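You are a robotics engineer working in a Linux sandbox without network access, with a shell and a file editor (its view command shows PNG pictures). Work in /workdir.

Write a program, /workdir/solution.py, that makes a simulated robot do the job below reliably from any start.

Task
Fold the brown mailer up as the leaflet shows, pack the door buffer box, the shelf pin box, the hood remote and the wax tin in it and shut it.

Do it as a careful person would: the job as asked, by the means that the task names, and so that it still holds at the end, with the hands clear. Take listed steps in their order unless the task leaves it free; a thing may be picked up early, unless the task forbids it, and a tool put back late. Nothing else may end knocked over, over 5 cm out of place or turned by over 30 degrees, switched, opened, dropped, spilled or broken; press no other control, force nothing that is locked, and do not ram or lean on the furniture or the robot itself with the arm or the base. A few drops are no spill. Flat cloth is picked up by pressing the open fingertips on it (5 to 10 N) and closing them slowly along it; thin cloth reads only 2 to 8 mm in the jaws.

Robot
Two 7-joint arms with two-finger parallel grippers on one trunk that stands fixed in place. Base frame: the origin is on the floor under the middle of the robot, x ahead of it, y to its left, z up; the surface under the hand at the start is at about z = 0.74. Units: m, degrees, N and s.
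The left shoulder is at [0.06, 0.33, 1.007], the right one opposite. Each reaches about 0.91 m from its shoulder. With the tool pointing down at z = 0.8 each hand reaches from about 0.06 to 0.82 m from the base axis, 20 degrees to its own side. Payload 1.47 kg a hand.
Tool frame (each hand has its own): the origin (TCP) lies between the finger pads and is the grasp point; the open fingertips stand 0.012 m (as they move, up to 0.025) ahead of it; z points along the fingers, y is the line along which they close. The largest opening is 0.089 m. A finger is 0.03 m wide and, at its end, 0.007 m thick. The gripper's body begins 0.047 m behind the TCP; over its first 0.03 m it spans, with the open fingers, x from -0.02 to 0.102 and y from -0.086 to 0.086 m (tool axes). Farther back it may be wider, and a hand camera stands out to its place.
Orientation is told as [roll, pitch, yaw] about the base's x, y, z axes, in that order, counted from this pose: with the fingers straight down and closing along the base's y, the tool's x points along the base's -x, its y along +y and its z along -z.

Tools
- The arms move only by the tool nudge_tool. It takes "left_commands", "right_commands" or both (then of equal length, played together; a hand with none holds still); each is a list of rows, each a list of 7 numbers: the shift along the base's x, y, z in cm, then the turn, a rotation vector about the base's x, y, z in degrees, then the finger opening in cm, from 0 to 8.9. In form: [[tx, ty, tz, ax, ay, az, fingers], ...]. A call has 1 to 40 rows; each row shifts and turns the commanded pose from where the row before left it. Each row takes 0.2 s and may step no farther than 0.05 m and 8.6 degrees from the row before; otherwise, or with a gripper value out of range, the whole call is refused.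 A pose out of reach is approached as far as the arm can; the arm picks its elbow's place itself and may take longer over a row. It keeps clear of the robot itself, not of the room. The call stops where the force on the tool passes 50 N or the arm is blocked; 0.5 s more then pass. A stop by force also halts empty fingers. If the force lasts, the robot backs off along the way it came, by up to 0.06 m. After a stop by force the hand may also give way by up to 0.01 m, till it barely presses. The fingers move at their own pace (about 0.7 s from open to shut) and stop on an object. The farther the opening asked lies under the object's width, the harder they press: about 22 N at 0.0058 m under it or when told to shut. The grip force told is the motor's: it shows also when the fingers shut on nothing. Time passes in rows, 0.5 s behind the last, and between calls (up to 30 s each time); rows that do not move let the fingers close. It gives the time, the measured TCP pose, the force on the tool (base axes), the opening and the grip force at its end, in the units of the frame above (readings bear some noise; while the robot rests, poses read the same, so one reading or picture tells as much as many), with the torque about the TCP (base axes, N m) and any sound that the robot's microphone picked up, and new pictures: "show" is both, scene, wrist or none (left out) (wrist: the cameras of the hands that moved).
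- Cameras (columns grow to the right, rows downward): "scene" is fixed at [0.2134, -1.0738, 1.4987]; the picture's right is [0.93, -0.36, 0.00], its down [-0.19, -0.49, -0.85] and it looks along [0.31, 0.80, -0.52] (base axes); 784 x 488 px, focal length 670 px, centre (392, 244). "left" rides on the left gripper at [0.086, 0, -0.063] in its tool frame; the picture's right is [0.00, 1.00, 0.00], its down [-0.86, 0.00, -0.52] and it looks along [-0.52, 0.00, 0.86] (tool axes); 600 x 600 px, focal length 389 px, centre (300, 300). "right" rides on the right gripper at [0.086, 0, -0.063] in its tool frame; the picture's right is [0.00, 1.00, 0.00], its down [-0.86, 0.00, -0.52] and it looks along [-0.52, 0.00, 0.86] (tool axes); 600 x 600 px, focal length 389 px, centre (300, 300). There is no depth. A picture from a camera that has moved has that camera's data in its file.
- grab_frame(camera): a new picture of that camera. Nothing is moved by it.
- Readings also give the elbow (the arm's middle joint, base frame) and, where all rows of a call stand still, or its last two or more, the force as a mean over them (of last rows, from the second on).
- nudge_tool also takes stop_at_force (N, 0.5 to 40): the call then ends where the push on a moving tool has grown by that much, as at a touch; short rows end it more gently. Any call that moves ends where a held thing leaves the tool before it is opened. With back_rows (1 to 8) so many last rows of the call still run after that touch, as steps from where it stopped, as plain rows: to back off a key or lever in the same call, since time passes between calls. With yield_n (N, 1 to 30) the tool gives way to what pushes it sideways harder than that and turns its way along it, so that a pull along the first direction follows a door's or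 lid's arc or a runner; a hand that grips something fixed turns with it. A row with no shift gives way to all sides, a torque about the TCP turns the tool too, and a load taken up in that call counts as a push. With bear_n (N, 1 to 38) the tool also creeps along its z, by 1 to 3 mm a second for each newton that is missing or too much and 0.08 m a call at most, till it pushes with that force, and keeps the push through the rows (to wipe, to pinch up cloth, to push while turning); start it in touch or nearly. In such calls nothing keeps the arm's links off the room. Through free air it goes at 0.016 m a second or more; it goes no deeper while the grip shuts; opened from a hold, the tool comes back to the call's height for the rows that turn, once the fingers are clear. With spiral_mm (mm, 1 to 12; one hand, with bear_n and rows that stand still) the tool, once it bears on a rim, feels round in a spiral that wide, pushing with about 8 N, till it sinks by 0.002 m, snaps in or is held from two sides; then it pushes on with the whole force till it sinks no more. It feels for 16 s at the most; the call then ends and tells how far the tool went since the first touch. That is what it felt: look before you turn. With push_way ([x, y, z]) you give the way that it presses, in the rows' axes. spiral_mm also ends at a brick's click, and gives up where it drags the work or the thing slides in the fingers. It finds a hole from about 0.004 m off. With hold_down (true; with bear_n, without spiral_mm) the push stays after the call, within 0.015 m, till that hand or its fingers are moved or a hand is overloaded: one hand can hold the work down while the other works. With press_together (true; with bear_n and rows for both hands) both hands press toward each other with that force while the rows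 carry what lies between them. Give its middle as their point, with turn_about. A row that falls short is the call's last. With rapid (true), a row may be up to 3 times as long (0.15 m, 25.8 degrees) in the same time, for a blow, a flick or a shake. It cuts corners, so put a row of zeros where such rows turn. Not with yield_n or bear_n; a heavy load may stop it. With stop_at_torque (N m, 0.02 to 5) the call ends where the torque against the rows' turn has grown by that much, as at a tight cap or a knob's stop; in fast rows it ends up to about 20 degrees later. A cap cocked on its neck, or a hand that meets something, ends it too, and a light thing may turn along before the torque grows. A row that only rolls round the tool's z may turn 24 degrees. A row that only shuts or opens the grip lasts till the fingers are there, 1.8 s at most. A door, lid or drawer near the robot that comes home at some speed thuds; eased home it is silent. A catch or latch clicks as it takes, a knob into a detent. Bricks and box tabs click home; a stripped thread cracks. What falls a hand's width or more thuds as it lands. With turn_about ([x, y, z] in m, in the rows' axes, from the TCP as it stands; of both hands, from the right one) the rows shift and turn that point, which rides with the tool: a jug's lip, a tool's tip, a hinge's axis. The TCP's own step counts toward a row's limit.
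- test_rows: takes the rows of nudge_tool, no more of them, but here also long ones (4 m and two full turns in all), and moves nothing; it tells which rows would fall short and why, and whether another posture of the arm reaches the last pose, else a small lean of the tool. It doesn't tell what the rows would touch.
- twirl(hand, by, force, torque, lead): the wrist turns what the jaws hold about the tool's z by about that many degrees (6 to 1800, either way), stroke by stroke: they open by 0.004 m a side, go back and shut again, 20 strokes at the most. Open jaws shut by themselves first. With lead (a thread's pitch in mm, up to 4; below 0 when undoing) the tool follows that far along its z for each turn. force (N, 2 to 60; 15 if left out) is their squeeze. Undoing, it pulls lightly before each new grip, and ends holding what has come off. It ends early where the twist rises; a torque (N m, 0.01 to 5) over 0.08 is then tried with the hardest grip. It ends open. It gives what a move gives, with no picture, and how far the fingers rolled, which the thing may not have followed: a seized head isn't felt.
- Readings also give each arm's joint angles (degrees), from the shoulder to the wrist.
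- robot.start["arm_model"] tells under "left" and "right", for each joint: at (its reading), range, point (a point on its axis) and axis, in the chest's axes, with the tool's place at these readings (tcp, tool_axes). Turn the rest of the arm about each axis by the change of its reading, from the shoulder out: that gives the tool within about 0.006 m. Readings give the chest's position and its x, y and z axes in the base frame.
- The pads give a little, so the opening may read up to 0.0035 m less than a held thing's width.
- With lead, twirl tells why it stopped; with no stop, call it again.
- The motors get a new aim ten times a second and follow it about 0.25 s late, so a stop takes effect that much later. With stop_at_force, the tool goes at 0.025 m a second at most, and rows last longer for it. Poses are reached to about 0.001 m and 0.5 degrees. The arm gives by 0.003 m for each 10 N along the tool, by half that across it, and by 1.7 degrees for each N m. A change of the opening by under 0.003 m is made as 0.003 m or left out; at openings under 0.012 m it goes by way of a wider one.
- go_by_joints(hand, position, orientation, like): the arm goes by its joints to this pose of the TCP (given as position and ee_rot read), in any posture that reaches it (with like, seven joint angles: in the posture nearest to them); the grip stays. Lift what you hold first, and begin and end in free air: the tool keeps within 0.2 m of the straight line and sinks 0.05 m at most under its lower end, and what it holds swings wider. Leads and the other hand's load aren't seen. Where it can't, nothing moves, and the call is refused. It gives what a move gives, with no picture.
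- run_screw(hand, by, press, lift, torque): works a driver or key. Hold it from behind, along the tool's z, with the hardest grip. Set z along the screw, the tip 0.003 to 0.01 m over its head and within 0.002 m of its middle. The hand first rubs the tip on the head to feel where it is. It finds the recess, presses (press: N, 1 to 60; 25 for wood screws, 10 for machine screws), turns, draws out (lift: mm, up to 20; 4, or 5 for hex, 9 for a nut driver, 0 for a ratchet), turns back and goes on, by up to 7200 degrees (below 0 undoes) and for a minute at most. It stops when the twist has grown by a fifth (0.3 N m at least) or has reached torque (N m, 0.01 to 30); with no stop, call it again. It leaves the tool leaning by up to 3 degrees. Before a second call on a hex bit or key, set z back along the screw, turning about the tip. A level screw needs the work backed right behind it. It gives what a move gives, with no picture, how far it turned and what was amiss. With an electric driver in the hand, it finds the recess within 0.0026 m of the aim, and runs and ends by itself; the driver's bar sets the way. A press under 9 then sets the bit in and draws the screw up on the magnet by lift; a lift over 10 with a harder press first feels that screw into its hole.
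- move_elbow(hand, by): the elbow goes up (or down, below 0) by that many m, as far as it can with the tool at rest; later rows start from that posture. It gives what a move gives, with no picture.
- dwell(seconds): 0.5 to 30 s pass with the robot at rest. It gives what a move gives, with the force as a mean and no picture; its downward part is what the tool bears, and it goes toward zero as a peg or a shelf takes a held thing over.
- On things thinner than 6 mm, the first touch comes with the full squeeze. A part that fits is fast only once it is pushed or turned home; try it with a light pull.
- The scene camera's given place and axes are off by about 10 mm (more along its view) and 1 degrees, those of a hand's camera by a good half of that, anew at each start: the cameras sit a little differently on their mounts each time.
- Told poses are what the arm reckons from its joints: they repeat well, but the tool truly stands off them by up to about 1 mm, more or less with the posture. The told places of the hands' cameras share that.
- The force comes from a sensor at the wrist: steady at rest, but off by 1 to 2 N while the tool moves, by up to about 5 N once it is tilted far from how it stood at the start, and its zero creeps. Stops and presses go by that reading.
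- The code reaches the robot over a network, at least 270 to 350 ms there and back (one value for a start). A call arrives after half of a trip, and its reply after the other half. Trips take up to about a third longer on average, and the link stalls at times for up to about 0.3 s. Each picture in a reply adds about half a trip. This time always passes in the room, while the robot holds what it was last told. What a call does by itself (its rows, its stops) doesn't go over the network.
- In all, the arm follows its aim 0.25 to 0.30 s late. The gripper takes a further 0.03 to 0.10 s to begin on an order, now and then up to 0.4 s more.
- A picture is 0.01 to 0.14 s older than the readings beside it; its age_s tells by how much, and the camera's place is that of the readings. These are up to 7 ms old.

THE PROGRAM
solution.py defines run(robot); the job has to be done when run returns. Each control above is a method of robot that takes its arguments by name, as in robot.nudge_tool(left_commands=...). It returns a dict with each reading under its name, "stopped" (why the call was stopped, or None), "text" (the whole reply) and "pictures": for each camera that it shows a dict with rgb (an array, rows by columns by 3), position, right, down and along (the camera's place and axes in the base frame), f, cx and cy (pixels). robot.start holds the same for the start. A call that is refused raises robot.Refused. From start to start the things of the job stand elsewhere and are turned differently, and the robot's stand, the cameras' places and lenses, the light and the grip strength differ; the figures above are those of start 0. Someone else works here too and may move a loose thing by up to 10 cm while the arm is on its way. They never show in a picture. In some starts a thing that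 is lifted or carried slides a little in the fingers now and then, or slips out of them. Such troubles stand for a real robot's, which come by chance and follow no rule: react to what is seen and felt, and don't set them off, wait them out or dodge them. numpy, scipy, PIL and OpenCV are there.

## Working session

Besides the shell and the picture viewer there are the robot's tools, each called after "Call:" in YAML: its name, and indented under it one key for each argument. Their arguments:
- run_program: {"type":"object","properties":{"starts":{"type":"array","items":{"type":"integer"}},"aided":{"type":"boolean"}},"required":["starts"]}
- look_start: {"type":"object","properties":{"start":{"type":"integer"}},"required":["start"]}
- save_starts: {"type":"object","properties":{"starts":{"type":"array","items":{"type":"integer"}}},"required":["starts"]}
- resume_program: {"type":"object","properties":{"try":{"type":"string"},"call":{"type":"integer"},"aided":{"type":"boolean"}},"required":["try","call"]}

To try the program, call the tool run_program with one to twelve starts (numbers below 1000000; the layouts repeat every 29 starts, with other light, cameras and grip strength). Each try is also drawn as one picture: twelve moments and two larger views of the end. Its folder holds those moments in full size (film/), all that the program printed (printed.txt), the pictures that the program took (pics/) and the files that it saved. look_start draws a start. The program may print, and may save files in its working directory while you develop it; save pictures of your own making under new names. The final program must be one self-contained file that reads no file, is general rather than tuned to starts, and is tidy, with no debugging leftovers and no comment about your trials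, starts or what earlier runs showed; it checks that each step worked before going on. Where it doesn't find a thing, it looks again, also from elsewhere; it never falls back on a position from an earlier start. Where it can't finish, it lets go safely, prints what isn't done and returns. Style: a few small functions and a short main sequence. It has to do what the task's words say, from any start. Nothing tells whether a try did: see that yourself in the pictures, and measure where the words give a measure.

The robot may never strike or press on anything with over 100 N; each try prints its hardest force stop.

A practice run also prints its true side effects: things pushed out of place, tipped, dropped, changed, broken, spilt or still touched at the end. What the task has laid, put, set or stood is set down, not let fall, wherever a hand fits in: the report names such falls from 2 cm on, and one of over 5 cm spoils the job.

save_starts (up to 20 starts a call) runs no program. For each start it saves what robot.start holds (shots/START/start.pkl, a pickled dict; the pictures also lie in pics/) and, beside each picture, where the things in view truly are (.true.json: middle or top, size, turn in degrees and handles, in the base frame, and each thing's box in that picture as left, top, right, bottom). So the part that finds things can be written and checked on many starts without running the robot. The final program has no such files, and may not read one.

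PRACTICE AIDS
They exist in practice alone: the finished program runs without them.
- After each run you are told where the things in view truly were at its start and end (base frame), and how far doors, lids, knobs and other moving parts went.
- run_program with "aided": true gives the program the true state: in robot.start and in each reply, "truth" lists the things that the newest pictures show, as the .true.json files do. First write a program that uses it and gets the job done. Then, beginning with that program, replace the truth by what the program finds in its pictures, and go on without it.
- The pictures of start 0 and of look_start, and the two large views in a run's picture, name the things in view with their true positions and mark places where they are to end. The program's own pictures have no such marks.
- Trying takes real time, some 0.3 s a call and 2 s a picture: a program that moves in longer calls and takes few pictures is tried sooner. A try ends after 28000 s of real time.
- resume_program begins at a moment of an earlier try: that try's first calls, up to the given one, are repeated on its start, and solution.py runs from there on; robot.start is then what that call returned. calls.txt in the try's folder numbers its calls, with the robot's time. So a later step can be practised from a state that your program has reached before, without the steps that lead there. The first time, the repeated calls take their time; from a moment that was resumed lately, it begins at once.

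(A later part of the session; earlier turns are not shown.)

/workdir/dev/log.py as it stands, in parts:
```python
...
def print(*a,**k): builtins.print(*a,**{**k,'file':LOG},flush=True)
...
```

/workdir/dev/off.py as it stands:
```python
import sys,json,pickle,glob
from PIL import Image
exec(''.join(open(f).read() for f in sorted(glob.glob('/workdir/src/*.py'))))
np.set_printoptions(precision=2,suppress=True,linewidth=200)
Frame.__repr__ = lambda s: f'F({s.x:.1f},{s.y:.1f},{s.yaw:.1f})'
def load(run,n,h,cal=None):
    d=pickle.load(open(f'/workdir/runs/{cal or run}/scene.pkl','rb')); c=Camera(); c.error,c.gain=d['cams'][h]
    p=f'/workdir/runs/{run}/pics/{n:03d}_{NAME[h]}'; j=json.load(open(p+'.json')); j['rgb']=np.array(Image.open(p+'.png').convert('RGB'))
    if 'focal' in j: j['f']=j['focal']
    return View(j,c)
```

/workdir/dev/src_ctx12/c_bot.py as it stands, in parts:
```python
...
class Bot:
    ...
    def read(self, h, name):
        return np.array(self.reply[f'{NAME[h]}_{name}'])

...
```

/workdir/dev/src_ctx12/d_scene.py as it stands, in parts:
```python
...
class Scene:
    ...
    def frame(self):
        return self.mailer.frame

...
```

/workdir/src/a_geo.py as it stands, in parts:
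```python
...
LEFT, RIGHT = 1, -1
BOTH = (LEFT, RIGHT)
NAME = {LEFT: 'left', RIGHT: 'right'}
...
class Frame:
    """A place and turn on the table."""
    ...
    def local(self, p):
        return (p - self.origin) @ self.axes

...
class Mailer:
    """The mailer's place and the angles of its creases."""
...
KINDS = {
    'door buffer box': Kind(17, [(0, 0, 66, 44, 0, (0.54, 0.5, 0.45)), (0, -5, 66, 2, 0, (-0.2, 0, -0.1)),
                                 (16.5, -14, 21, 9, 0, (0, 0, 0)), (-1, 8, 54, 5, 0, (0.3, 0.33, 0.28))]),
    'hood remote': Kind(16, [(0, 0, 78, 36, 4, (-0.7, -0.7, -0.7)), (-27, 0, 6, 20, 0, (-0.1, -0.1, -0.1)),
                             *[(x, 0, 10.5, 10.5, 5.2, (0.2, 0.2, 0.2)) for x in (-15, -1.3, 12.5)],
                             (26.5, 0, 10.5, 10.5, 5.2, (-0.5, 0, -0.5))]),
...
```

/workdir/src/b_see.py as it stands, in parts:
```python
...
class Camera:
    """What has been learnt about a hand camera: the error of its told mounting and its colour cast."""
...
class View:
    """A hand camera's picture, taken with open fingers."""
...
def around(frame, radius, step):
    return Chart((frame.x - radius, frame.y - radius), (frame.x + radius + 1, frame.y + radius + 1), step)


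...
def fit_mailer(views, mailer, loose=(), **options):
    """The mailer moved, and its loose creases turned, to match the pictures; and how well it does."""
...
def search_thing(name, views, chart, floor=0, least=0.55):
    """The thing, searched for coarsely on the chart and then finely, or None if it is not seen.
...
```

```bash
cd /workdir
python3 - <<'EOF'
import glob,re,numpy as np
for d in sorted(glob.glob('runs/09[48]_start*')):
    L=open(d+'/log.txt').read().split('\n'); o=[]; last=None; step=None
    for l in L:
        m=re.match(r'== \d+ (\w+)',l)
        if m: step=m[1]
        m=re.match(r'#\d+ F\(([-\d.]+),([-\d.]+),([-\d.]+)\).* err\[\s*([-\d.]+)\s+([-\d.]+)\s+([-\d.]+)\s*\]',l)
        if m:
            v=np.array(m.groups(),float); t=v[:3]-v[3:]
            if step in('fold_wing','crease_tuck','shut_lid') and last is not None:
                w=re.findall(r'(wi[RL]|lid|l|t)=(-?\d+)/(-?\d+)',l)
                dd=t-last; o.append(f"{step[-4:]} {dd[0]:.0f},{dd[1]:.0f},{dd[2]:.1f}")
            last=t
    print(d[-3:],' | '.join(o), re.findall(r' (wi[RL]=\S+)',[l for l in L if 'wiL' in l][0]), re.findall(r' (l=\S+)',L[-2]))
EOF
cat > dev/t1.py <<'EOF'
exec(open('/workdir/dev/off.py').read())
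def raw(run,n,h):
    p=f'/workdir/runs/{run}/pics/{n:03d}_{NAME[h]}'; j=json.load(open(p+'.json')); j['rgb']=np.array(Image.open(p+'.png').convert('RGB'))
    return View(j,Camera())
box={'front':90,'back':90,**{(n,s):89 for n in ('front ear','back ear','outer','top','inner') for s in BOTH}}
v=raw('099_start716',484,LEFT)
m,seen=fit_mailer([v],Mailer(Frame(492,31,1),box),reaches=(16,10,6,4,3,3)); print(m.frame,seen)
for name in KINDS:
    t=search_thing(name,[v],around(m.frame,120,3),3,0.35); print(name,t and (m.frame.local(t.frame.origin),t.frame.yaw-m.frame.yaw))
EOF
python3 dev/t1.py
```

```text
667 wing -1,-1,-0.9 | wing 0,0,0.3 | tuck -1,1,0.6 | _lid 1,0,0.0 | _lid 0,-0,0.0 ['wiL=88/90', 'wiR=86/86'] ['l=87/90']
668 wing -2,-1,-0.9 | wing 0,0,0.3 | tuck 0,1,0.6 | _lid 0,0,0.0 | _lid 0,0,0.0 ['wiL=92/89', 'wiR=80/86'] ['l=88/91']
669 wing -1,-2,-1.1 | wing -1,2,0.8 | tuck 0,1,0.3 | _lid 0,0,0.0 | _lid 0,0,0.1 ['wiL=85/86', 'wiR=90/88'] ['l=88/91']
670 wing 0,-1,-0.9 | wing 1,-1,-1.1 | tuck 0,0,-0.1 | _lid 0,1,0.4 | _lid 0,0,-0.1 ['wiL=78/84', 'wiR=86/87'] ['l=88/91']
672 wing -1,-1,-1.6 | wing -1,0,0.7 | tuck 0,1,0.2 | _lid 0,1,0.1 | _lid 0,0,-0.1 ['wiL=91/89', 'wiR=87/87'] ['l=88/91']
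674 wing 1,0,0.3 | wing -1,1,0.8 | tuck -1,0,0.0 | _lid 0,0,-0.0 | _lid 0,0,0.0 ['wiL=92/89', 'wiR=84/84'] ['l=88/91']
675 wing -1,-1,-0.5 | wing 0,1,0.3 | tuck 1,1,0.5 | _lid 0,0,0.1 | _lid 0,0,0.0 ['wiL=84/89', 'wiR=86/87'] ['l=87/90']
678 wing 1,0,0.3 | wing 0,1,0.3 | tuck 0,0,0.6 | _lid 0,1,0.2 | _lid 0,0,0.1 ['wiL=91/86', 'wiR=89/88'] ['l=87/91']
679 wing -2,-2,-1.5 | wing -1,2,1.4 | tuck 0,1,0.3 | _lid 0,1,0.0 | _lid 0,0,0.1 ['wiL=92/86', 'wiR=89/87'] ['l=88/91']
682 wing -1,-1,-0.9 | wing -1,2,0.6 | tuck 0,1,-0.1 | _lid 2,0,0.9 | _lid 0,0,0.0 ['wiL=90/89', 'wiR=80/85'] ['l=88/91']
686 wing 0,0,0.4 | wing 3,0,-1.2 | tuck 0,0,0.0 | _lid 0,1,0.3 | _lid 0,0,0.0 ['wiL=83/83', 'wiR=78/84'] ['l=87/91']
687 wing 1,-1,-0.9 | wing -2,1,1.2 | tuck 1,1,0.5 | _lid 0,1,0.1 | _lid 0,0,-0.1 ['wiL=90/87', 'wiR=88/85'] ['l=87/91']
669 wing -2,-1,-1.4 | wing -1,1,1.2 | tuck 1,1,0.2 | _lid 0,1,0.0 | _lid 0,0,0.1 ['wiL=88/89', 'wiR=88/86'] ['l=88/91']
686 wing -1,-1,-1.1 | wing 1,0,-0.7 | tuck 0,0,0.1 | _lid 1,1,0.0 | _lid 0,0,0.0 ['wiL=81/83', 'wiR=81/86'] ['l=87/91']
688 wing -1,-1,-1.2 | wing -1,1,0.9 | tuck 0,1,0.0 | _lid 1,1,-0.1 | _lid 0,0,0.1 ['wiL=84/88', 'wiR=91/86'] ['l=88/90']
689 wing -1,-1,-1.1 | wing -1,0,0.6 | tuck -1,2,-0.4 | _lid 1,0,0.3 | _lid 0,0,0.1 ['wiL=90/86', 'wiR=94/86'] ['l=87/91']
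690 wing -1,-1,-0.6 | wing -1,2,1.2 | tuck 0,0,0.0 | _lid 1,1,0.0 | _lid 0,0,0.0 ['wiL=89/87', 'wiR=89/87'] ['l=87/91']
691 wing -1,-1,-0.9 | wing 0,0,0.3 | tuck 0,1,0.0 | _lid 0,0,0.0 | _lid 0,0,-0.0 ['wiL=88/86', 'wiR=87/86'] ['l=88/91']
692 wing 0,0,-0.6 | wing -1,1,0.9 | tuck 0,1,0.0 | _lid 0,0,0.0 | _lid 0,0,0.0 ['wiL=82/86', 'wiR=92/89'] ['l=87/91']
693 wing 0,-1,-0.6 | wing -2,1,1.1 | tuck 1,1,-0.0 | _lid 1,1,0.4 | _lid 0,0,0.0 ['wiL=90/86', 'wiR=87/85'] ['l=88/91']
701 wing -1,-1,-1.2 | wing -2,1,1.4 | tuck 0,1,0.3 | _lid 1,0,0.1 | _lid 0,0,0.0 ['wiL=89/87', 'wiR=89/88'] ['l=88/91']
705 wing -1,0,-0.4 | wing 0,1,0.6 | tuck 0,0,0.3 | _lid 0,1,0.0 | _lid 0,0,0.0 ['wiL=92/87', 'wiR=85/85'] ['l=87/91']
706 wing -2,-2,-1.5 | wing 0,2,1.2 | tuck -1,0,0.0 | _lid 1,1,0.3 | _lid 0,0,0.0 ['wiL=91/90', 'wiR=90/88'] ['l=90/91']
710 wing -2,-2,-1.8 | wing -1,1,1.5 | tuck 0,0,0.2 | _lid 0,1,-0.3 | _lid 0,0,-0.0 ['wiL=85/89', 'wiR=77/86'] ['l=88/90']
F(493.7,23.7,0.5) 0.9473684210526315
door buffer box (array([ -4.4 , -48.97,   0.  ]), np.float64(181.53007691593626))
hood remote (array([-7.46, 66.06,  0.  ]), np.float64(183.53007691593626))
shelf pin box (array([30.09, 10.75,  0.  ]), np.float64(179.53007691593626))
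wax tin (array([-21.91,  11.18,   0.  ]), np.float64(-0.46992308406375083))
```

```bash
cd /workdir; wc -l src/*.py; cat src/a_geo.py src/c_bot.py
```

```text
  231 src/a_geo.py
  322 src/b_see.py
  161 src/c_bot.py
  134 src/d_scene.py
  252 src/e_things.py
  343 src/f_fold.py
  274 src/g_pack.py
 1717 total
"""Fold the roll-end mailer, pack the four things in it and shut it.

Lengths are in mm and angles in degrees. A hand or a side is +1 (left) or -1 (right).
The mailer's own axes are u (toward the lid), v (to its left) and z (up from the table),
with the origin under the middle of its floor.
"""
from collections import namedtuple
from functools import partial
from itertools import permutations

import cv2
import numpy as np
from scipy.spatial.transform import Rotation

LEFT, RIGHT = 1, -1
BOTH = (LEFT, RIGHT)
NAME = {LEFT: 'left', RIGHT: 'right'}
TABLE = 740.0
OPEN = 89
FAR = 680  # from a shoulder; beyond it an upright hand is at the end of its reach
UP = np.array([0.0, 0.0, 1.0])
TOOL_DOWN = np.diag([-1.0, 1.0, -1.0])
ramp = np.interp


class Failed(Exception):
    """A step did not work and cannot be made good."""


# ---------------------------------------------------------------- geometry

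def sin(a):
    return np.sin(np.radians(a))


def cos(a):
    return np.cos(np.radians(a))


def wrap(a, low=-180):
    return (a - low) % 360 + low


def vec(*parts):
    return np.array(parts, float)


def level(azimuth):
    return vec(cos(azimuth), sin(azimuth), 0)


def azimuth_of(d):
    return np.degrees(np.arctan2(d[1], d[0]))


def rot(axis, angle):
    axis = np.asarray(axis, float)
    return Rotation.from_rotvec(axis / np.linalg.norm(axis) * angle, degrees=True).as_matrix()


def turn_of(matrix):
    return Rotation.from_matrix(matrix).as_rotvec(degrees=True)


def span(a, b, step):
    return np.linspace(a, b, int(abs(b - a) / step) + 2)


def attitude(camera, lean=0, toward=0):
    """Fingers down, the hand's camera at an azimuth, its body leaning toward another."""
    return rot(level(toward + 90), lean) @ rot(UP, camera - 180) @ TOOL_DOWN


def leaning(camera, lean):
    """The same with the lean as a level vector."""
    return attitude(camera, np.linalg.norm(lean), azimuth_of(lean))


def lean_of(axes):
    """The lean of an attitude as a level vector."""
    return level(azimuth_of(-axes[:, 2])) * np.degrees(np.arccos(min(-axes[2, 2], 1)))


def roll_of(h, axes):
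    """The camera's azimuth, mirrored for the left hand, in the range that the wrist can pass through."""
    upright = leaning(180, lean_of(axes)).T @ axes
    return wrap(-h * (180 - azimuth_of(upright[:, 0])), -145)


def tip_length(width):
    """How far the fingertips stand ahead of the TCP at this opening."""
    return np.sqrt(55 ** 2 - (width / 2 - 9) ** 2) - 29.9


class Pose(namedtuple('Pose', 'at axes width')):
    """A hand's TCP and axes in the base frame, and its opening."""

    def shifted(self, by):
        return self._replace(at=self.at + by)

    def at_height(self, z):
        return self._replace(at=vec(*self.at[:2], TABLE + z))

    def opened(self, width):
        return self._replace(width=width)

    def rocked(self, turn):
        """Turned about the fingertips."""
        reach = self.axes[:, 2] * tip_length(self.width)
        return Pose(self.at + reach - turn @ reach, turn @ self.axes, self.width)


class Frame:
    """A place and turn on the table."""

    def __init__(self, x, y, yaw):
        self.x, self.y, self.yaw = x, y, yaw
        self.origin, self.axes = vec(x, y, TABLE), rot(UP, yaw)

    def world(self, p):
        return self.origin + np.asarray(p, float) @ self.axes.T

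    def local(self, p):
        return (p - self.origin) @ self.axes

    def pose(self, p, axes, width=0, finger=None):
        """The pose with the middle of the fingertips at p, or else the lowest corner
        of the pad that lies in the direction `finger`."""
        tip = vec(0, 0, tip_length(width))
        if finger is not None:
            tip[0] = -15 * np.clip(axes[2, 0] / 0.15, -1, 1)
            tip[1] = width / 2 * np.sign(axes[:, 1] @ finger)
        return Pose(self.world(p - axes @ tip), self.axes @ axes, width)


BASE = Frame(0, 0, 0)


# ---------------------------------------------------------------- the things

def mailer_panels():
    """name: (parent, point on its crease, direction away from the crease, outline when flat)"""
    def both_sides(half):
        return half + [(u, -v) for u, v in half[::-1]]

    panels = {
        'floor': (None, (59, 0), (-1, 0), both_sides([(-59, 98.3), (59, 98.3)])),
        'front': ('floor', (-59, 0), (-1, 0),
                  both_sides([(-110, 2), (-113, 8), (-121, 11), (-121, 95), (-59, 95)])),
        'back': ('floor', (59, 0), (1, 0), both_sides([(59, 95), (122, 95)])),
        'lid': ('back', (122, 0), (1, 0), both_sides([(122, 87), (237, 87)])),
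        'tuck': ('lid', (237, 0), (1, 0), both_sides([(237, 82.5), (275, 82.5), (288.5, 76.5), (294.3, 62)])),
    }
    ear = [(61, 95), (119.5, 95), (117.5, 125), (104.5, 149.5), (61, 149.5)]
    wing = [(125, 86.5), (132, 104), (144, 120), (159, 133), (178, 141), (212, 141), (230, 86.5)]
    for s in BOTH:
        for name, parent, outline in (
                ('front ear', 'front', [(-u, v) for u, v in ear]), ('back ear', 'back', ear),
                ('wing', 'lid', wing),
                ('outer', 'floor', [(-60, 98.3), (60, 98.3), (60, 161.4), (-60, 161.4)]),
                ('top', ('outer', s), [(-57, 161.4), (57, 161.4), (57, 168.1), (-57, 168.1)]),
                ('inner', ('top', s), [(-56.5, 168.1), (56.5, 168.1), (53.5, 230), (-53.5, 230)])):
            panels[name, s] = (parent, (0, s * outline[0][1]), (0, s), [(u, s * v) for u, v in outline])
    return panels


PANELS = mailer_panels()
MIDDLE = vec(55, 0, 0)  # of the flat blank


class Slab:
    """An upright prism, with points along the rims of its two faces."""

    def __init__(self, outline, height):
        outline = np.array(outline, float)
        if cv2.contourArea(outline.astype('f4'), oriented=True) < 0:
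            outline = outline[::-1]
        self.corners = np.array([[[*p, z] for p in outline] for z in (0, height)])
        points, outward = [], []
        for a, b in zip(outline, np.roll(outline, -1, 0)):
            count = max(int(np.linalg.norm(b - a) / 4), 1)
            for k in (np.arange(count) + 0.5) / count:
                points += [[*(a + (b - a) * k), z] for z in (0, height)]
                outward += 2 * [vec(b[1] - a[1], a[0] - b[0], 0) / np.linalg.norm(b - a)]
        self.points, self.outward = np.array(points), np.array(outward)
        self.faces = np.outer(np.sign(self.points[:, 2] - height / 2), UP)


class Mailer:
    """The mailer's place and the angles of its creases."""
    slabs = {name: Slab(panel[3], 3) for name, panel in PANELS.items()}

    def __init__(self, frame, folds=()):
        self.frame, self.folds = frame, {**dict.fromkeys(PANELS, 0.0), **dict(folds)}

    def parts(self):
        """(slab, axes, origin) of each panel in the base frame."""
        placed = {None: (self.frame.axes, self.frame.origin)}
        for name, (parent, crease, away, _) in PANELS.items():
            axes, origin = placed[parent]
            crease, fold = vec(*crease, 1.5), rot((away[1], -away[0], 0), self.folds[name])
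            placed[name] = axes @ fold, origin + axes @ (crease - fold @ crease)
        return [(self.slabs[name], *placed[name]) for name in PANELS]


# A thing's top is painted in patches: (x, y, length, width, corner radius, log of its colour over the table's).
# They tell its look as far in from its rim as `known`.
Kind = namedtuple('Kind', 'height patches known', defaults=[np.inf])
KINDS = {
    'door buffer box': Kind(17, [(0, 0, 66, 44, 0, (0.54, 0.5, 0.45)), (0, -5, 66, 2, 0, (-0.2, 0, -0.1)),
                                 (16.5, -14, 21, 9, 0, (0, 0, 0)), (-1, 8, 54, 5, 0, (0.3, 0.33, 0.28))]),
    'hood remote': Kind(16, [(0, 0, 78, 36, 4, (-0.7, -0.7, -0.7)), (-27, 0, 6, 20, 0, (-0.1, -0.1, -0.1)),
                             *[(x, 0, 10.5, 10.5, 5.2, (0.2, 0.2, 0.2)) for x in (-15, -1.3, 12.5)],
                             (26.5, 0, 10.5, 10.5, 5.2, (-0.5, 0, -0.5))]),
    'shelf pin box': Kind(18, [(0, 0, 40, 62, 0, (-0.5, -0.2, 0.17)), (-5, 0, 2, 62, 0, (0.3, 0.3, 0.35)),
                               (-13, -16, 11, 22, 0, (0.25, 0.22, 0.22)), (7.5, 0, 6, 50, 0, (0.1, 0.15, 0.3))]),
    'wax tin': Kind(18, [(0, 0, 48, 48, 24, (0.2, -0.46, -0.6))], 5),
}


class Thing:
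    """One of the things to pack. Its length lies along the frame's first axis; it is taken across its width."""

    def __init__(self, name, frame, floor=0):
        self.name, self.frame, self.floor = name, frame, floor
        self.length, self.width = KINDS[name].patches[0][2:4]
        self.round = self.length == self.width

    def parts(self):
        corners = [(1, 1), (-1, 1), (-1, -1), (1, -1)] * vec(self.length, self.width) / 2
        return [(Slab(corners, KINDS[self.name].height), self.frame.axes, self.frame.origin)]


# ---------------------------------------------------------------- the robot

def shoulder(h):
    return vec(60, 330 * h, 1007)


def outward(h, point):
    return level(azimuth_of(point - shoulder(h)))


def fill_in(poses, step, turn):
    """The poses after the first, with more between them where they lie too far apart for a row."""
    path = []
    for a, b in zip(poses, poses[1:]):
        twist = turn_of(b.axes @ a.axes.T)
        count = max(1, int(np.ceil(max(np.linalg.norm(b.at - a.at) / step, np.linalg.norm(twist) / turn) - 1e-6)))
        path += [Pose(a.at + (b.at - a.at) * k, Rotation.from_rotvec(twist * k, degrees=True).as_matrix() @ a.axes,
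                      a.width + (b.width - a.width) * k) for k in np.arange(1, count + 1) / count]
    return path


def row(a, b):
    return np.r_[(b.at - a.at) / 10, turn_of(b.axes @ a.axes.T), np.clip(b.width, 0, OPEN) / 10].tolist()


def swing(h, start, goal):
    """The way between two poses on which the wrist rolls the way round that it can."""
    rolls, leans = (np.array(part) for part in zip(*[(roll_of(h, p.axes), lean_of(p.axes)) for p in (start, goal)]))
    return [Pose(start.at + (goal.at - start.at) * k, leaning(-h * (rolls @ (1 - k, k)), (1 - k, k) @ leans),
                 goal.width) for k in np.linspace(0, 1, int(np.ptp(rolls) / 90) + 2)[1:]]


class Bot:
    """The robot in mm, with the pose that each hand was last told."""

    def __init__(self, robot):
        self.robot, self.reply = robot, robot.start
        self.cameras = {h: Camera() for h in BOTH}
        self.aim = {h: self.pose(h) for h in BOTH}
        self.bearing = {}  # the force of a hand that holds the work down
        self.clicks = 0

    def read(self, h, name):
        return np.array(self.reply[f'{NAME[h]}_{name}'])

    def pose(self, h):
        axes = Rotation.from_euler('xyz', self.read(h, 'ee_rot'), degrees=True).as_matrix() @ TOOL_DOWN
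        return Pose(self.read(h, 'position') * 1000, axes, min(float(self.read(h, 'width')) * 1000, OPEN))

    def force(self, h):
        return self.read(h, 'contact_force')

    def tip(self, h):
        at, axes, width = self.pose(h)
        return at + axes[:, 2] * tip_length(width)

    def aim_here(self, h):
        self.aim[h] = self.pose(h).opened(self.aim[h].width)

    def fell_short(self, h):
        pose, aim = self.pose(h), self.aim[h]
        return (np.linalg.norm(pose.at - aim.at) > 5 + np.linalg.norm(self.force(h))
                or np.linalg.norm(turn_of(pose.axes @ aim.axes.T)) > 4)

    def move_both(self, ways, step=35, turn=7, **options):
        """Lead each hand through its poses. Tells whether they got to the end."""
        paths = {h: fill_in([self.aim[h], *way], step, turn) for h, way in ways.items()}
        count = max(map(len, paths.values()))
        self.bearing = {h: force for h, force in self.bearing.items() if h not in ways}
        for first in range(0, count, 40):
            rows = {}
            for h, path in paths.items():
                poses = [self.aim[h]] + [path[min(i, len(path) - 1)] for i in range(first, min(first + 40, count))]
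                rows[NAME[h] + '_commands'], self.aim[h] = list(map(row, poses, poses[1:])), poses[-1]
            self.reply = self.robot.nudge_tool(**rows, **options)
            self.clicks += 'click' in self.reply['text']
            short = [h for h in paths if self.reply['stopped'] or 'bear_n' not in options and self.fell_short(h)]
            for h in paths if 'bear_n' in options else short:
                self.aim_here(h)
            if short:
                self.bear_again()
                return False
        return True

    def move(self, h, *way, **options):
        return self.move_both({h: way}, **options)

    def shift(self, h, by, **options):
        return self.move(h, self.aim[h].shifted(by), **options)

    def grip(self, h, width):
        self.move(h, self.aim[h].opened(width))
        return self.pose(h).width

    def travel(self, stops):
        """Take each hand through free air by way of its stops. Tells whether they got there."""
        ways = {h: [pose for a, b in zip([self.aim[h], *way], way) for pose in swing(h, a, b)]
                for h, way in stops.items()}
        arrived = self.move_both(ways, turn=8.4)
        for h in stops:
            if np.linalg.norm(self.pose(h).at - self.aim[h].at) > 1.8:  # the robot has dropped a part of some move
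                self.aim_here(h)
        return arrived

    def jump(self, h, pose):
        """Go to the pose by the joints, with the elbow high and well away from the other arm."""
        angles = Rotation.from_matrix(pose.axes @ TOOL_DOWN).as_euler('xyz', degrees=True)
        like = [5, -10, 0, 110, 0, 75, 10 - roll_of(h, pose.axes)]
        try:
            self.reply = self.robot.go_by_joints(hand=NAME[h], position=(pose.at / 1000).tolist(),
                                                 orientation=angles.tolist(), like=like)
            self.aim_here(h)
        except self.robot.Refused:
            self.travel({h: [pose]})

    def view(self, h):
        return View(self.robot.grab_frame(camera=NAME[h])['pictures'][NAME[h]], self.cameras[h])

    def touch(self, h, pose):
        """Lower the hand past the pose till it touches. Tells how high above the pose that was."""
        self.move(h, pose.shifted(6 * UP))
        self.move(h, pose.shifted(-8 * UP), step=1.5, stop_at_force=2.5)
        return self.pose(h).at[2] - pose.at[2]

    def bear(self, h, force):
        """Press down and keep pressing, making up for the way the arm gives outward."""
        give = 0.33 * force * outward(h, self.aim[h].at)
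        self.move(h, *[self.aim[h].shifted(-k * give) for k in (0, 0.2, 0.5, 0.75, 0.9, 1, 1, 1, 1, 1)],
                  bear_n=force, hold_down=True, push_way=[0, 0, -1])
        self.bearing[h] = force

    def bear_again(self):
        """A hard stop of one hand makes the other give up its hold."""
        for h, force in list(self.bearing.items()):
            if self.force(h)[2] < force / 2:
                self.aim_here(h)
                self.bear(h, force)

    def hold(self, h, pose, force):
        self.touch(h, pose)
        self.bear(h, force)

    def let_up(self, hands, height):
        """Ease off what the hands press on, and lift them."""
        goals, ways = {h: self.pose(h).opened(self.aim[h].width).shifted(height * UP) for h in hands}, {}
        for h in hands:
            ease = max(self.force(h)[2], 0) * (0.33 * outward(h, self.aim[h].at) + UP / 1.5)
            ways[h] = [self.aim[h].shifted(k * ease) for k in (0.25, 0.5, 0.75, 1, 1)]
        self.move_both(ways)
        for _ in range(3):
            for h in hands:
                self.aim_here(h)
            if self.move_both({h: [goal] for h, goal in goals.items()}, step=12):
                return


def pressed(h, pose, depth):
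    """The aim that presses down at the pose, making up for the way the arm gives outward."""
    return pose.shifted(-depth * (UP + 0.45 * outward(h, pose.at)))
```

```bash
cd /workdir; cat src/g_pack.py
```

```text
# ---------------------------------------------------------------- packing

# In the order of packing: where the hand has room to set a thing down, and where it is pushed to from there.
# The places leave the walls free for the lid's wings and tuck flap.
STOWAGE = {'hood remote': (vec(-5, 26, 0), vec(-5, 61, 0)), 'door buffer box': (vec(-5, -25, 0), vec(-5, -55, 0)),
           'shelf pin box': (vec(4, 5, 0), vec(34, 5, 0)), 'wax tin': (vec(-21, 5, 0), vec(-21, 5, 0))}
HINGE = vec(59, 0, 64.5)  # of the lid


def inside(u, v=0):
    """The hand's attitude with its fingertips at this place in the box: leaning clear of the lid and the walls."""
    return leaning(180, [ramp(u, [-5, 4, 35], [0, -5, -18]), ramp(v, [-70, -45, 45, 70], [14, 0, 0, -14])])


def hold_rim(bot, frame, h):
    """Press on a side wall, one fingertip lying across it."""
    pose = frame.pose((-28, h * 106, 67), attitude(h * 90, 10, h * 90), 36)
    bot.move(h, pose.shifted(frame.axes @ (-20, h * 40, 60)), pose.shifted(15 * UP))
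    bot.touch(h, pose)
    bot.shift(h, frame.axes @ (0, -h * 2, -2))
    bot.bear(h, 28)


def lid_point(lid, tuck, along, out=0):
    """A point on the tuck flap (on the lid, where `along` is below 0), `out` off the card's middle."""
    def way(angle):
        return vec(-sin(angle), 0, cos(angle))

    angle = lid + tuck * (along > 0)
    return HINGE + 115 * way(lid) + along * way(angle) + out * way(angle - 90)


def stand_lid_up(bot, scene):
    """Bend a lid that leans over the box back, far enough for it to spring upright."""
    def pose(lid):
        return against(frame, lid_point(lid, 0, -25) + (0, 55, 0), level(180), attitude(180, 30, 155))

    frame, start = scene.frame, scene.folds['lid']
    park(bot, frame, {LEFT: 180, RIGHT: -90}, 160, 0)
    hold_rim(bot, frame, RIGHT)
    clear = pose(start + 16)
    bot.move(LEFT, clear.shifted(frame.axes @ (-20, 120, 0)), clear)
    bot.move(LEFT, pose(0), pose(-9 - 0.8 * start), clear, step=8)
    bot.shift(LEFT, frame.axes @ (-20, 120, 0))
    bot.let_up([RIGHT], 50)
    scene.check([{'lid': 1}])


def push_home(bot, frame, h, thing):
    """Push the thing along the box's floor with the fingertips, from where it was set down to its place."""
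    def behind(at, gap):
        reach, width = (thing.length / 2 + 15, 20) if way[0] else (thing.width / 2 + 12, 0)
        return frame.pose(at - way * (reach + gap) + 8 * UP, inside(spot[0]), width)

    spot, place = STOWAGE[thing.name]
    way = np.sign(place - spot)
    if way.any():
        bot.move(h, behind(spot, 6).shifted(28 * UP))
        if bot.move(h, behind(spot, 6), step=10, stop_at_force=8):
            bot.move(h, behind(place, 0), behind(place, 8), step=8, stop_at_force=8)


def find_packed(bot, scene, h, name, floor):
    """Take the hand up, and see what lies in the box and where this thing is; `floor` tells where it was set down."""
    frame, aim, likely = scene.frame, bot.aim[h], None
    bot.move(h, aim.shifted(frame.axes @ (-5, 0, 45)), aim.shifted(frame.axes @ (-15, 0, 0)).at_height(190))
    if abs(frame.local(aim.at)[1]) < LANE - 30:
        bot.travel({h: [frame.pose((-38, h * 6, 150), attitude(-h * 90), OPEN)]})
        views = [bot.view(h)]
        scene.check()
        for each, thing in scene.things.items():
            if thing.floor:
                scene.things[each] = search_thing(each, views, around(thing.frame, 60, 3), thing.floor) or thing
        thing = search_thing(name, views, around(scene.frame, 120, 3), floor or 3, 0.35)
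        likely = thing if thing and scene.in_box(thing) else None
    if likely and floor:
        scene.things[name] = likely
    else:
        scene.search(name, likely)


def set_in(bot, frame, h, goal):
    """Carry what the hand holds round the lid and over the wall, and lower it to the goal; where that fails,
    stand it on the table again. Tells whether it stands in the box."""
    lifted, high = bot.aim[h].shifted(32 * UP), goal.at[2] - TABLE + 76
    beside = [lifted._replace(at=frame.world((u, h * LANE, lifted.at[2] - TABLE)), axes=axes)
              for u, axes in ((frame.local(lifted.at)[0], lifted.axes), (-10, goal.axes))]
    over = [beside[1].at_height(high), goal.shifted(frame.axes @ (-10, 0, 76)), goal.at_height(high)]
    if bot.move(h, lifted) and bot.travel({h: beside}) and bot.move(h, *over) and holds(bot, h):
        if lower(bot, h, goal) < 22:
            return True
    if holds(bot, h):
        bot.move(h, bot.aim[h].at_height(high), over[0], beside[1])
        lower(bot, h, beside[1].shifted(-32 * UP))
    return False


def carry_in(bot, scene, name):
    """Beside the pin box's ends there is no room for fingers: they stop over its neighbours and let it slide out."""
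    frame, spot, no_room = scene.frame, STOWAGE[name][0], name == 'shelf pin box'
    height = 6 if abs(spot[1]) < 10 else 3
    h, thing = pick(bot, scene, name, height)
    if reach_of(h, thing.frame.origin) > FAR:
        return put_aside(bot, scene, h, thing, work_zone(frame, frame))
    goal = frame.pose(spot + (26 if no_room else height + 3) * UP, inside(spot[0]), thing.width)
    taken = any(each.floor and np.linalg.norm(frame.local(each.frame.origin) - spot) < 35
                for each in scene.things.values())
    floor = set_in(bot, frame, h, goal.opened(bot.aim[h].width)) * (20 if taken else 3)
    bot.grip(h, thing.width + 5)
    if floor == 3:
        bot.shift(h, (13 if no_room else 30) * UP)
        push_home(bot, frame, h, thing)
    find_packed(bot, scene, h, name, floor)


def put_right(bot, scene, name):
    """Slide a thing that lies at the wrong place in the box to its own."""
    frame, thing, place = scene.frame, scene.things[name], STOWAGE[name][1]
    park(bot, frame, {RIGHT: 180}, 160, 0)
    slide(bot, RIGHT, thing, frame.world(place) - thing.frame.origin,
          [frame.axes @ inside(u, v) for u, v, _ in (frame.local(thing.frame.origin), place)])
    find_packed(bot, scene, RIGHT, name, 3)


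def pack(bot, scene, name):
    until(lambda: scene.things[name].floor, partial(carry_in, bot, scene, name), f'packing the {name}', 6)
    for _ in range(3):
        astray = [each for each, thing in scene.things.items() if thing.floor == 3
                  and np.any(abs(scene.frame.local(thing.frame.origin) - STOWAGE[each][1]) > (9, 5.5, 1))]
        if astray:
            put_right(bot, scene, astray[0])


# ---------------------------------------------------------------- shutting the lid

def wing_pose(frame, s, angle, gap=0):
    angles, tilt = [0, 90, 130, 165], rot((0, 1, 0), ramp(angle, [0, 15, 90, 160], [0, -8, 0, 7]))
    axes = leaning(180, [ramp(angle, angles, [0, 0, -8, -18]), s * ramp(angle, angles, [24, 25, 22, 8])])
    behind = tilt @ level(s * angle)
    point = tilt @ (55 * UP + 40 * level(s * (angle + 90))) + HINGE + (0, s * 86.5, 0)
    return against(frame, point + gap * behind, behind, axes)


def fold_wing(bot, scene, s):
    frame, start = scene.frame, scene.folds['wing', s]
    park(bot, frame, {s: 180, -s: -s * 90}, width=0)
    hold_rim(bot, frame, -s)
    first = wing_pose(frame, s, start, 14)
    bot.move(s, first.shifted(frame.axes @ (-60, s * 90, 30)), first.shifted(frame.axes @ (5, s * 70, 15)), first)
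    bot.move(s, *[wing_pose(frame, s, a) for a in span(start, 163, 5)], step=12)
    bot.move(s, *[wing_pose(frame, s, a) for a in span(155, 70, 8)])
    bot.shift(s, frame.axes @ (-20, s * 60, 20))
    bot.let_up([-s], 50)
    scene.check(any_angle(('wing', s), 86, 130))


def fork_pose(frame, angle, width=6, up=0):
    return frame.pose(lid_point(0, angle, 26 + up) + (0, 60, 0), rot((0, 1, 0), -angle) @ attitude(-90, 4, 90), width)


def crease_tuck(bot, scene):
    """Take the tuck flap between the fingers and twist it over."""
    frame, start = scene.frame, scene.folds['tuck']
    park(bot, frame, {LEFT: -90, RIGHT: -90}, width=24)
    hold_rim(bot, frame, RIGHT)
    bot.move(LEFT, bot.aim[LEFT].at_height(290), fork_pose(frame, start, 24, 45), fork_pose(frame, start, 24))
    bot.grip(LEFT, 6)
    bot.move(LEFT, *[fork_pose(frame, a) for a in (*span(start, 105, 5), *span(100, 55, 6))])
    bot.move(LEFT, fork_pose(frame, 55, 20), fork_pose(frame, 55, 20, 55))
    bot.move(LEFT, frame.pose((-40, 120, 275), attitude(-90), 20))
    bot.let_up([RIGHT], 50)
    scene.check(any_angle('tuck', 56))


def between(frame, front, back):
    """The left hand's two fingertips at these points."""
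    apart = back - front
    return frame.pose((front + back) / 2 + (0, 45, 0), attitude(90, azimuth_of(apart[::2]), 180), np.linalg.norm(apart))


def bending_pose(frame, lid, tuck, back_off=0):
    """One finger behind the lid, the other drawing the tuck flap toward it."""
    front = lid_point(0, tuck, ramp(tuck, [80, 100], [36, 41]), ramp(tuck, [55, 90], [5, 1.5])) + back_off * UP
    return between(frame, *[HINGE + rot((0, 1, 0), -lid) @ (each - HINGE) for each in (front, vec(63, 0, front[2]))])


def leading_pose(frame, lid):
    tuck, on_tuck, on_lid = (ramp(lid, [0, 30, 60, 68, 74], each) for each in (
        [117, 117, 116, 114, 113], [41, 37, 35, 32, 28], [18, 35, 44, 46, 46]))
    return between(frame, lid_point(lid, tuck, on_tuck, 1.5), lid_point(lid, 0, -on_lid, 1.5))


def pushing_pose(frame, lid):
    back = lid_point(lid, 0, -46, 1.5)
    return between(frame, back - (68, 0, 0), back)


def check_lid(bot, scene):
    """A lid that is nearly shut is measured from behind, where its front edge shows against the table."""
    scene.check(any_angle('lid', 90), [{'tuck': 90}, {'tuck': 60}])
    if scene.folds['lid'] > 70:
        bot.travel({RIGHT: [scene.frame.pose((50, 0, 160), attitude(0), OPEN)]})
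        mailer = Mailer(scene.frame, {**scene.folds, 'lid': 85, ('wing', LEFT): 90, ('wing', RIGHT): 90})
        scene.mailer, _ = fit_mailer([bot.view(RIGHT)], mailer, ['lid'])
        park(bot, scene.frame, {RIGHT: -90}, 250)


def shut_lid(bot, scene):
    """Lead the lid down with its tuck flap drawn in, let the flap go behind the front wall and press the lid home."""
    frame, start = scene.frame, scene.folds['lid']
    park(bot, frame, {LEFT: 90, RIGHT: -90})
    hold_rim(bot, frame, RIGHT)
    bot.move(LEFT, bot.aim[LEFT].at_height(290), *[bending_pose(frame, start, 55, gap) for gap in (45, 25)])
    bot.move(LEFT, *[bending_pose(frame, start, a) for a in span(55, 117, 5)], step=10)
    bot.move(LEFT, *[leading_pose(frame, a) for a in span(start, 74, 3)], step=8, turn=4)
    bot.move(LEFT, pushing_pose(frame, 74), step=5, turn=4)
    bot.move(LEFT, *[pushing_pose(frame, a) for a in span(74, 90, 3)])
    for _ in range(2):
        bot.shift(LEFT, (64 - frame.local(bot.tip(LEFT))[2]) * UP, step=2, stop_at_force=12)
    bot.move(LEFT, bot.aim[LEFT].shifted(10 * UP), bot.aim[LEFT].shifted(70 * UP), step=10)
    bot.let_up([RIGHT], 50)
    check_lid(bot, scene)


# ---------------------------------------------------------------- the job

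def the_steps(bot, scene):
    """In the leaflet's order: what is to be done, how it is seen to be done, and how it is done."""
    def bent(angle, *names):
        return lambda: all(scene.folds[name] > angle for name in names)

    def with_room(action, *side):
        return lambda: (clear_away(bot, scene, scene.frame), action(bot, scene, *side))

    yield 'bringing the blank to the edge', partial(in_place, scene), partial(drag, bot, scene), 9
    yield 'folding the front wall', bent(55, 'front'), with_room(fold_front), 3
    yield 'lifting the lid', bent(22, 'back'), with_room(lift_back), 4
    yield 'folding the back wall', bent(55, 'back'), with_room(fold_back), 3
    for s in (RIGHT, LEFT):
        yield f'folding the {NAME[s]} ears', bent(62, ('back ear', s), ('front ear', s)), with_room(fold_ears, s), 3
    for s in (RIGHT, LEFT):
        yield f'rolling the {NAME[s]} wall in', lambda s=s: flap_angle(scene, s) > 250, with_room(fold_side, s), 4
    yield 'standing the lid upright', lambda: scene.folds['lid'] < 4, partial(stand_lid_up, bot, scene), 3
    for name in STOWAGE:
        yield f'packing the {name}', lambda name=name: scene.things[name].floor, partial(pack, bot, scene, name), 2
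    for s in (RIGHT, LEFT):
        yield f'folding the {NAME[s]} wing', bent(66, ('wing', s)), partial(fold_wing, bot, scene, s), 3
    yield 'creasing the tuck flap', bent(40, 'tuck'), partial(crease_tuck, bot, scene), 3
    yield 'shutting the lid', bent(85, 'lid'), partial(shut_lid, bot, scene), 3


def let_go(bot):
    """Set down whatever a hand holds, and take both hands up."""
    for h in BOTH:
        if bot.aim[h].width and holds(bot, h):
            lower(bot, h, bot.aim[h].at_height(28))
            bot.grip(h, bot.pose(h).width + 8)
    bot.let_up(BOTH, 80)


def run(robot):
    bot, steps = Bot(robot), [('the whole job',)]
    try:
        steps = list(the_steps(bot, Scene(bot)))
        while steps:
            what, done, action, tries = steps[0]
            until(done, action, what, tries)
            steps.pop(0)
        print('The mailer is folded, packed and shut.')
    except (Failed, robot.Refused) as trouble:
        print(f'Stopped: {trouble}. Not done:', ', '.join(step[0] for step in steps))
        let_go(bot)
```

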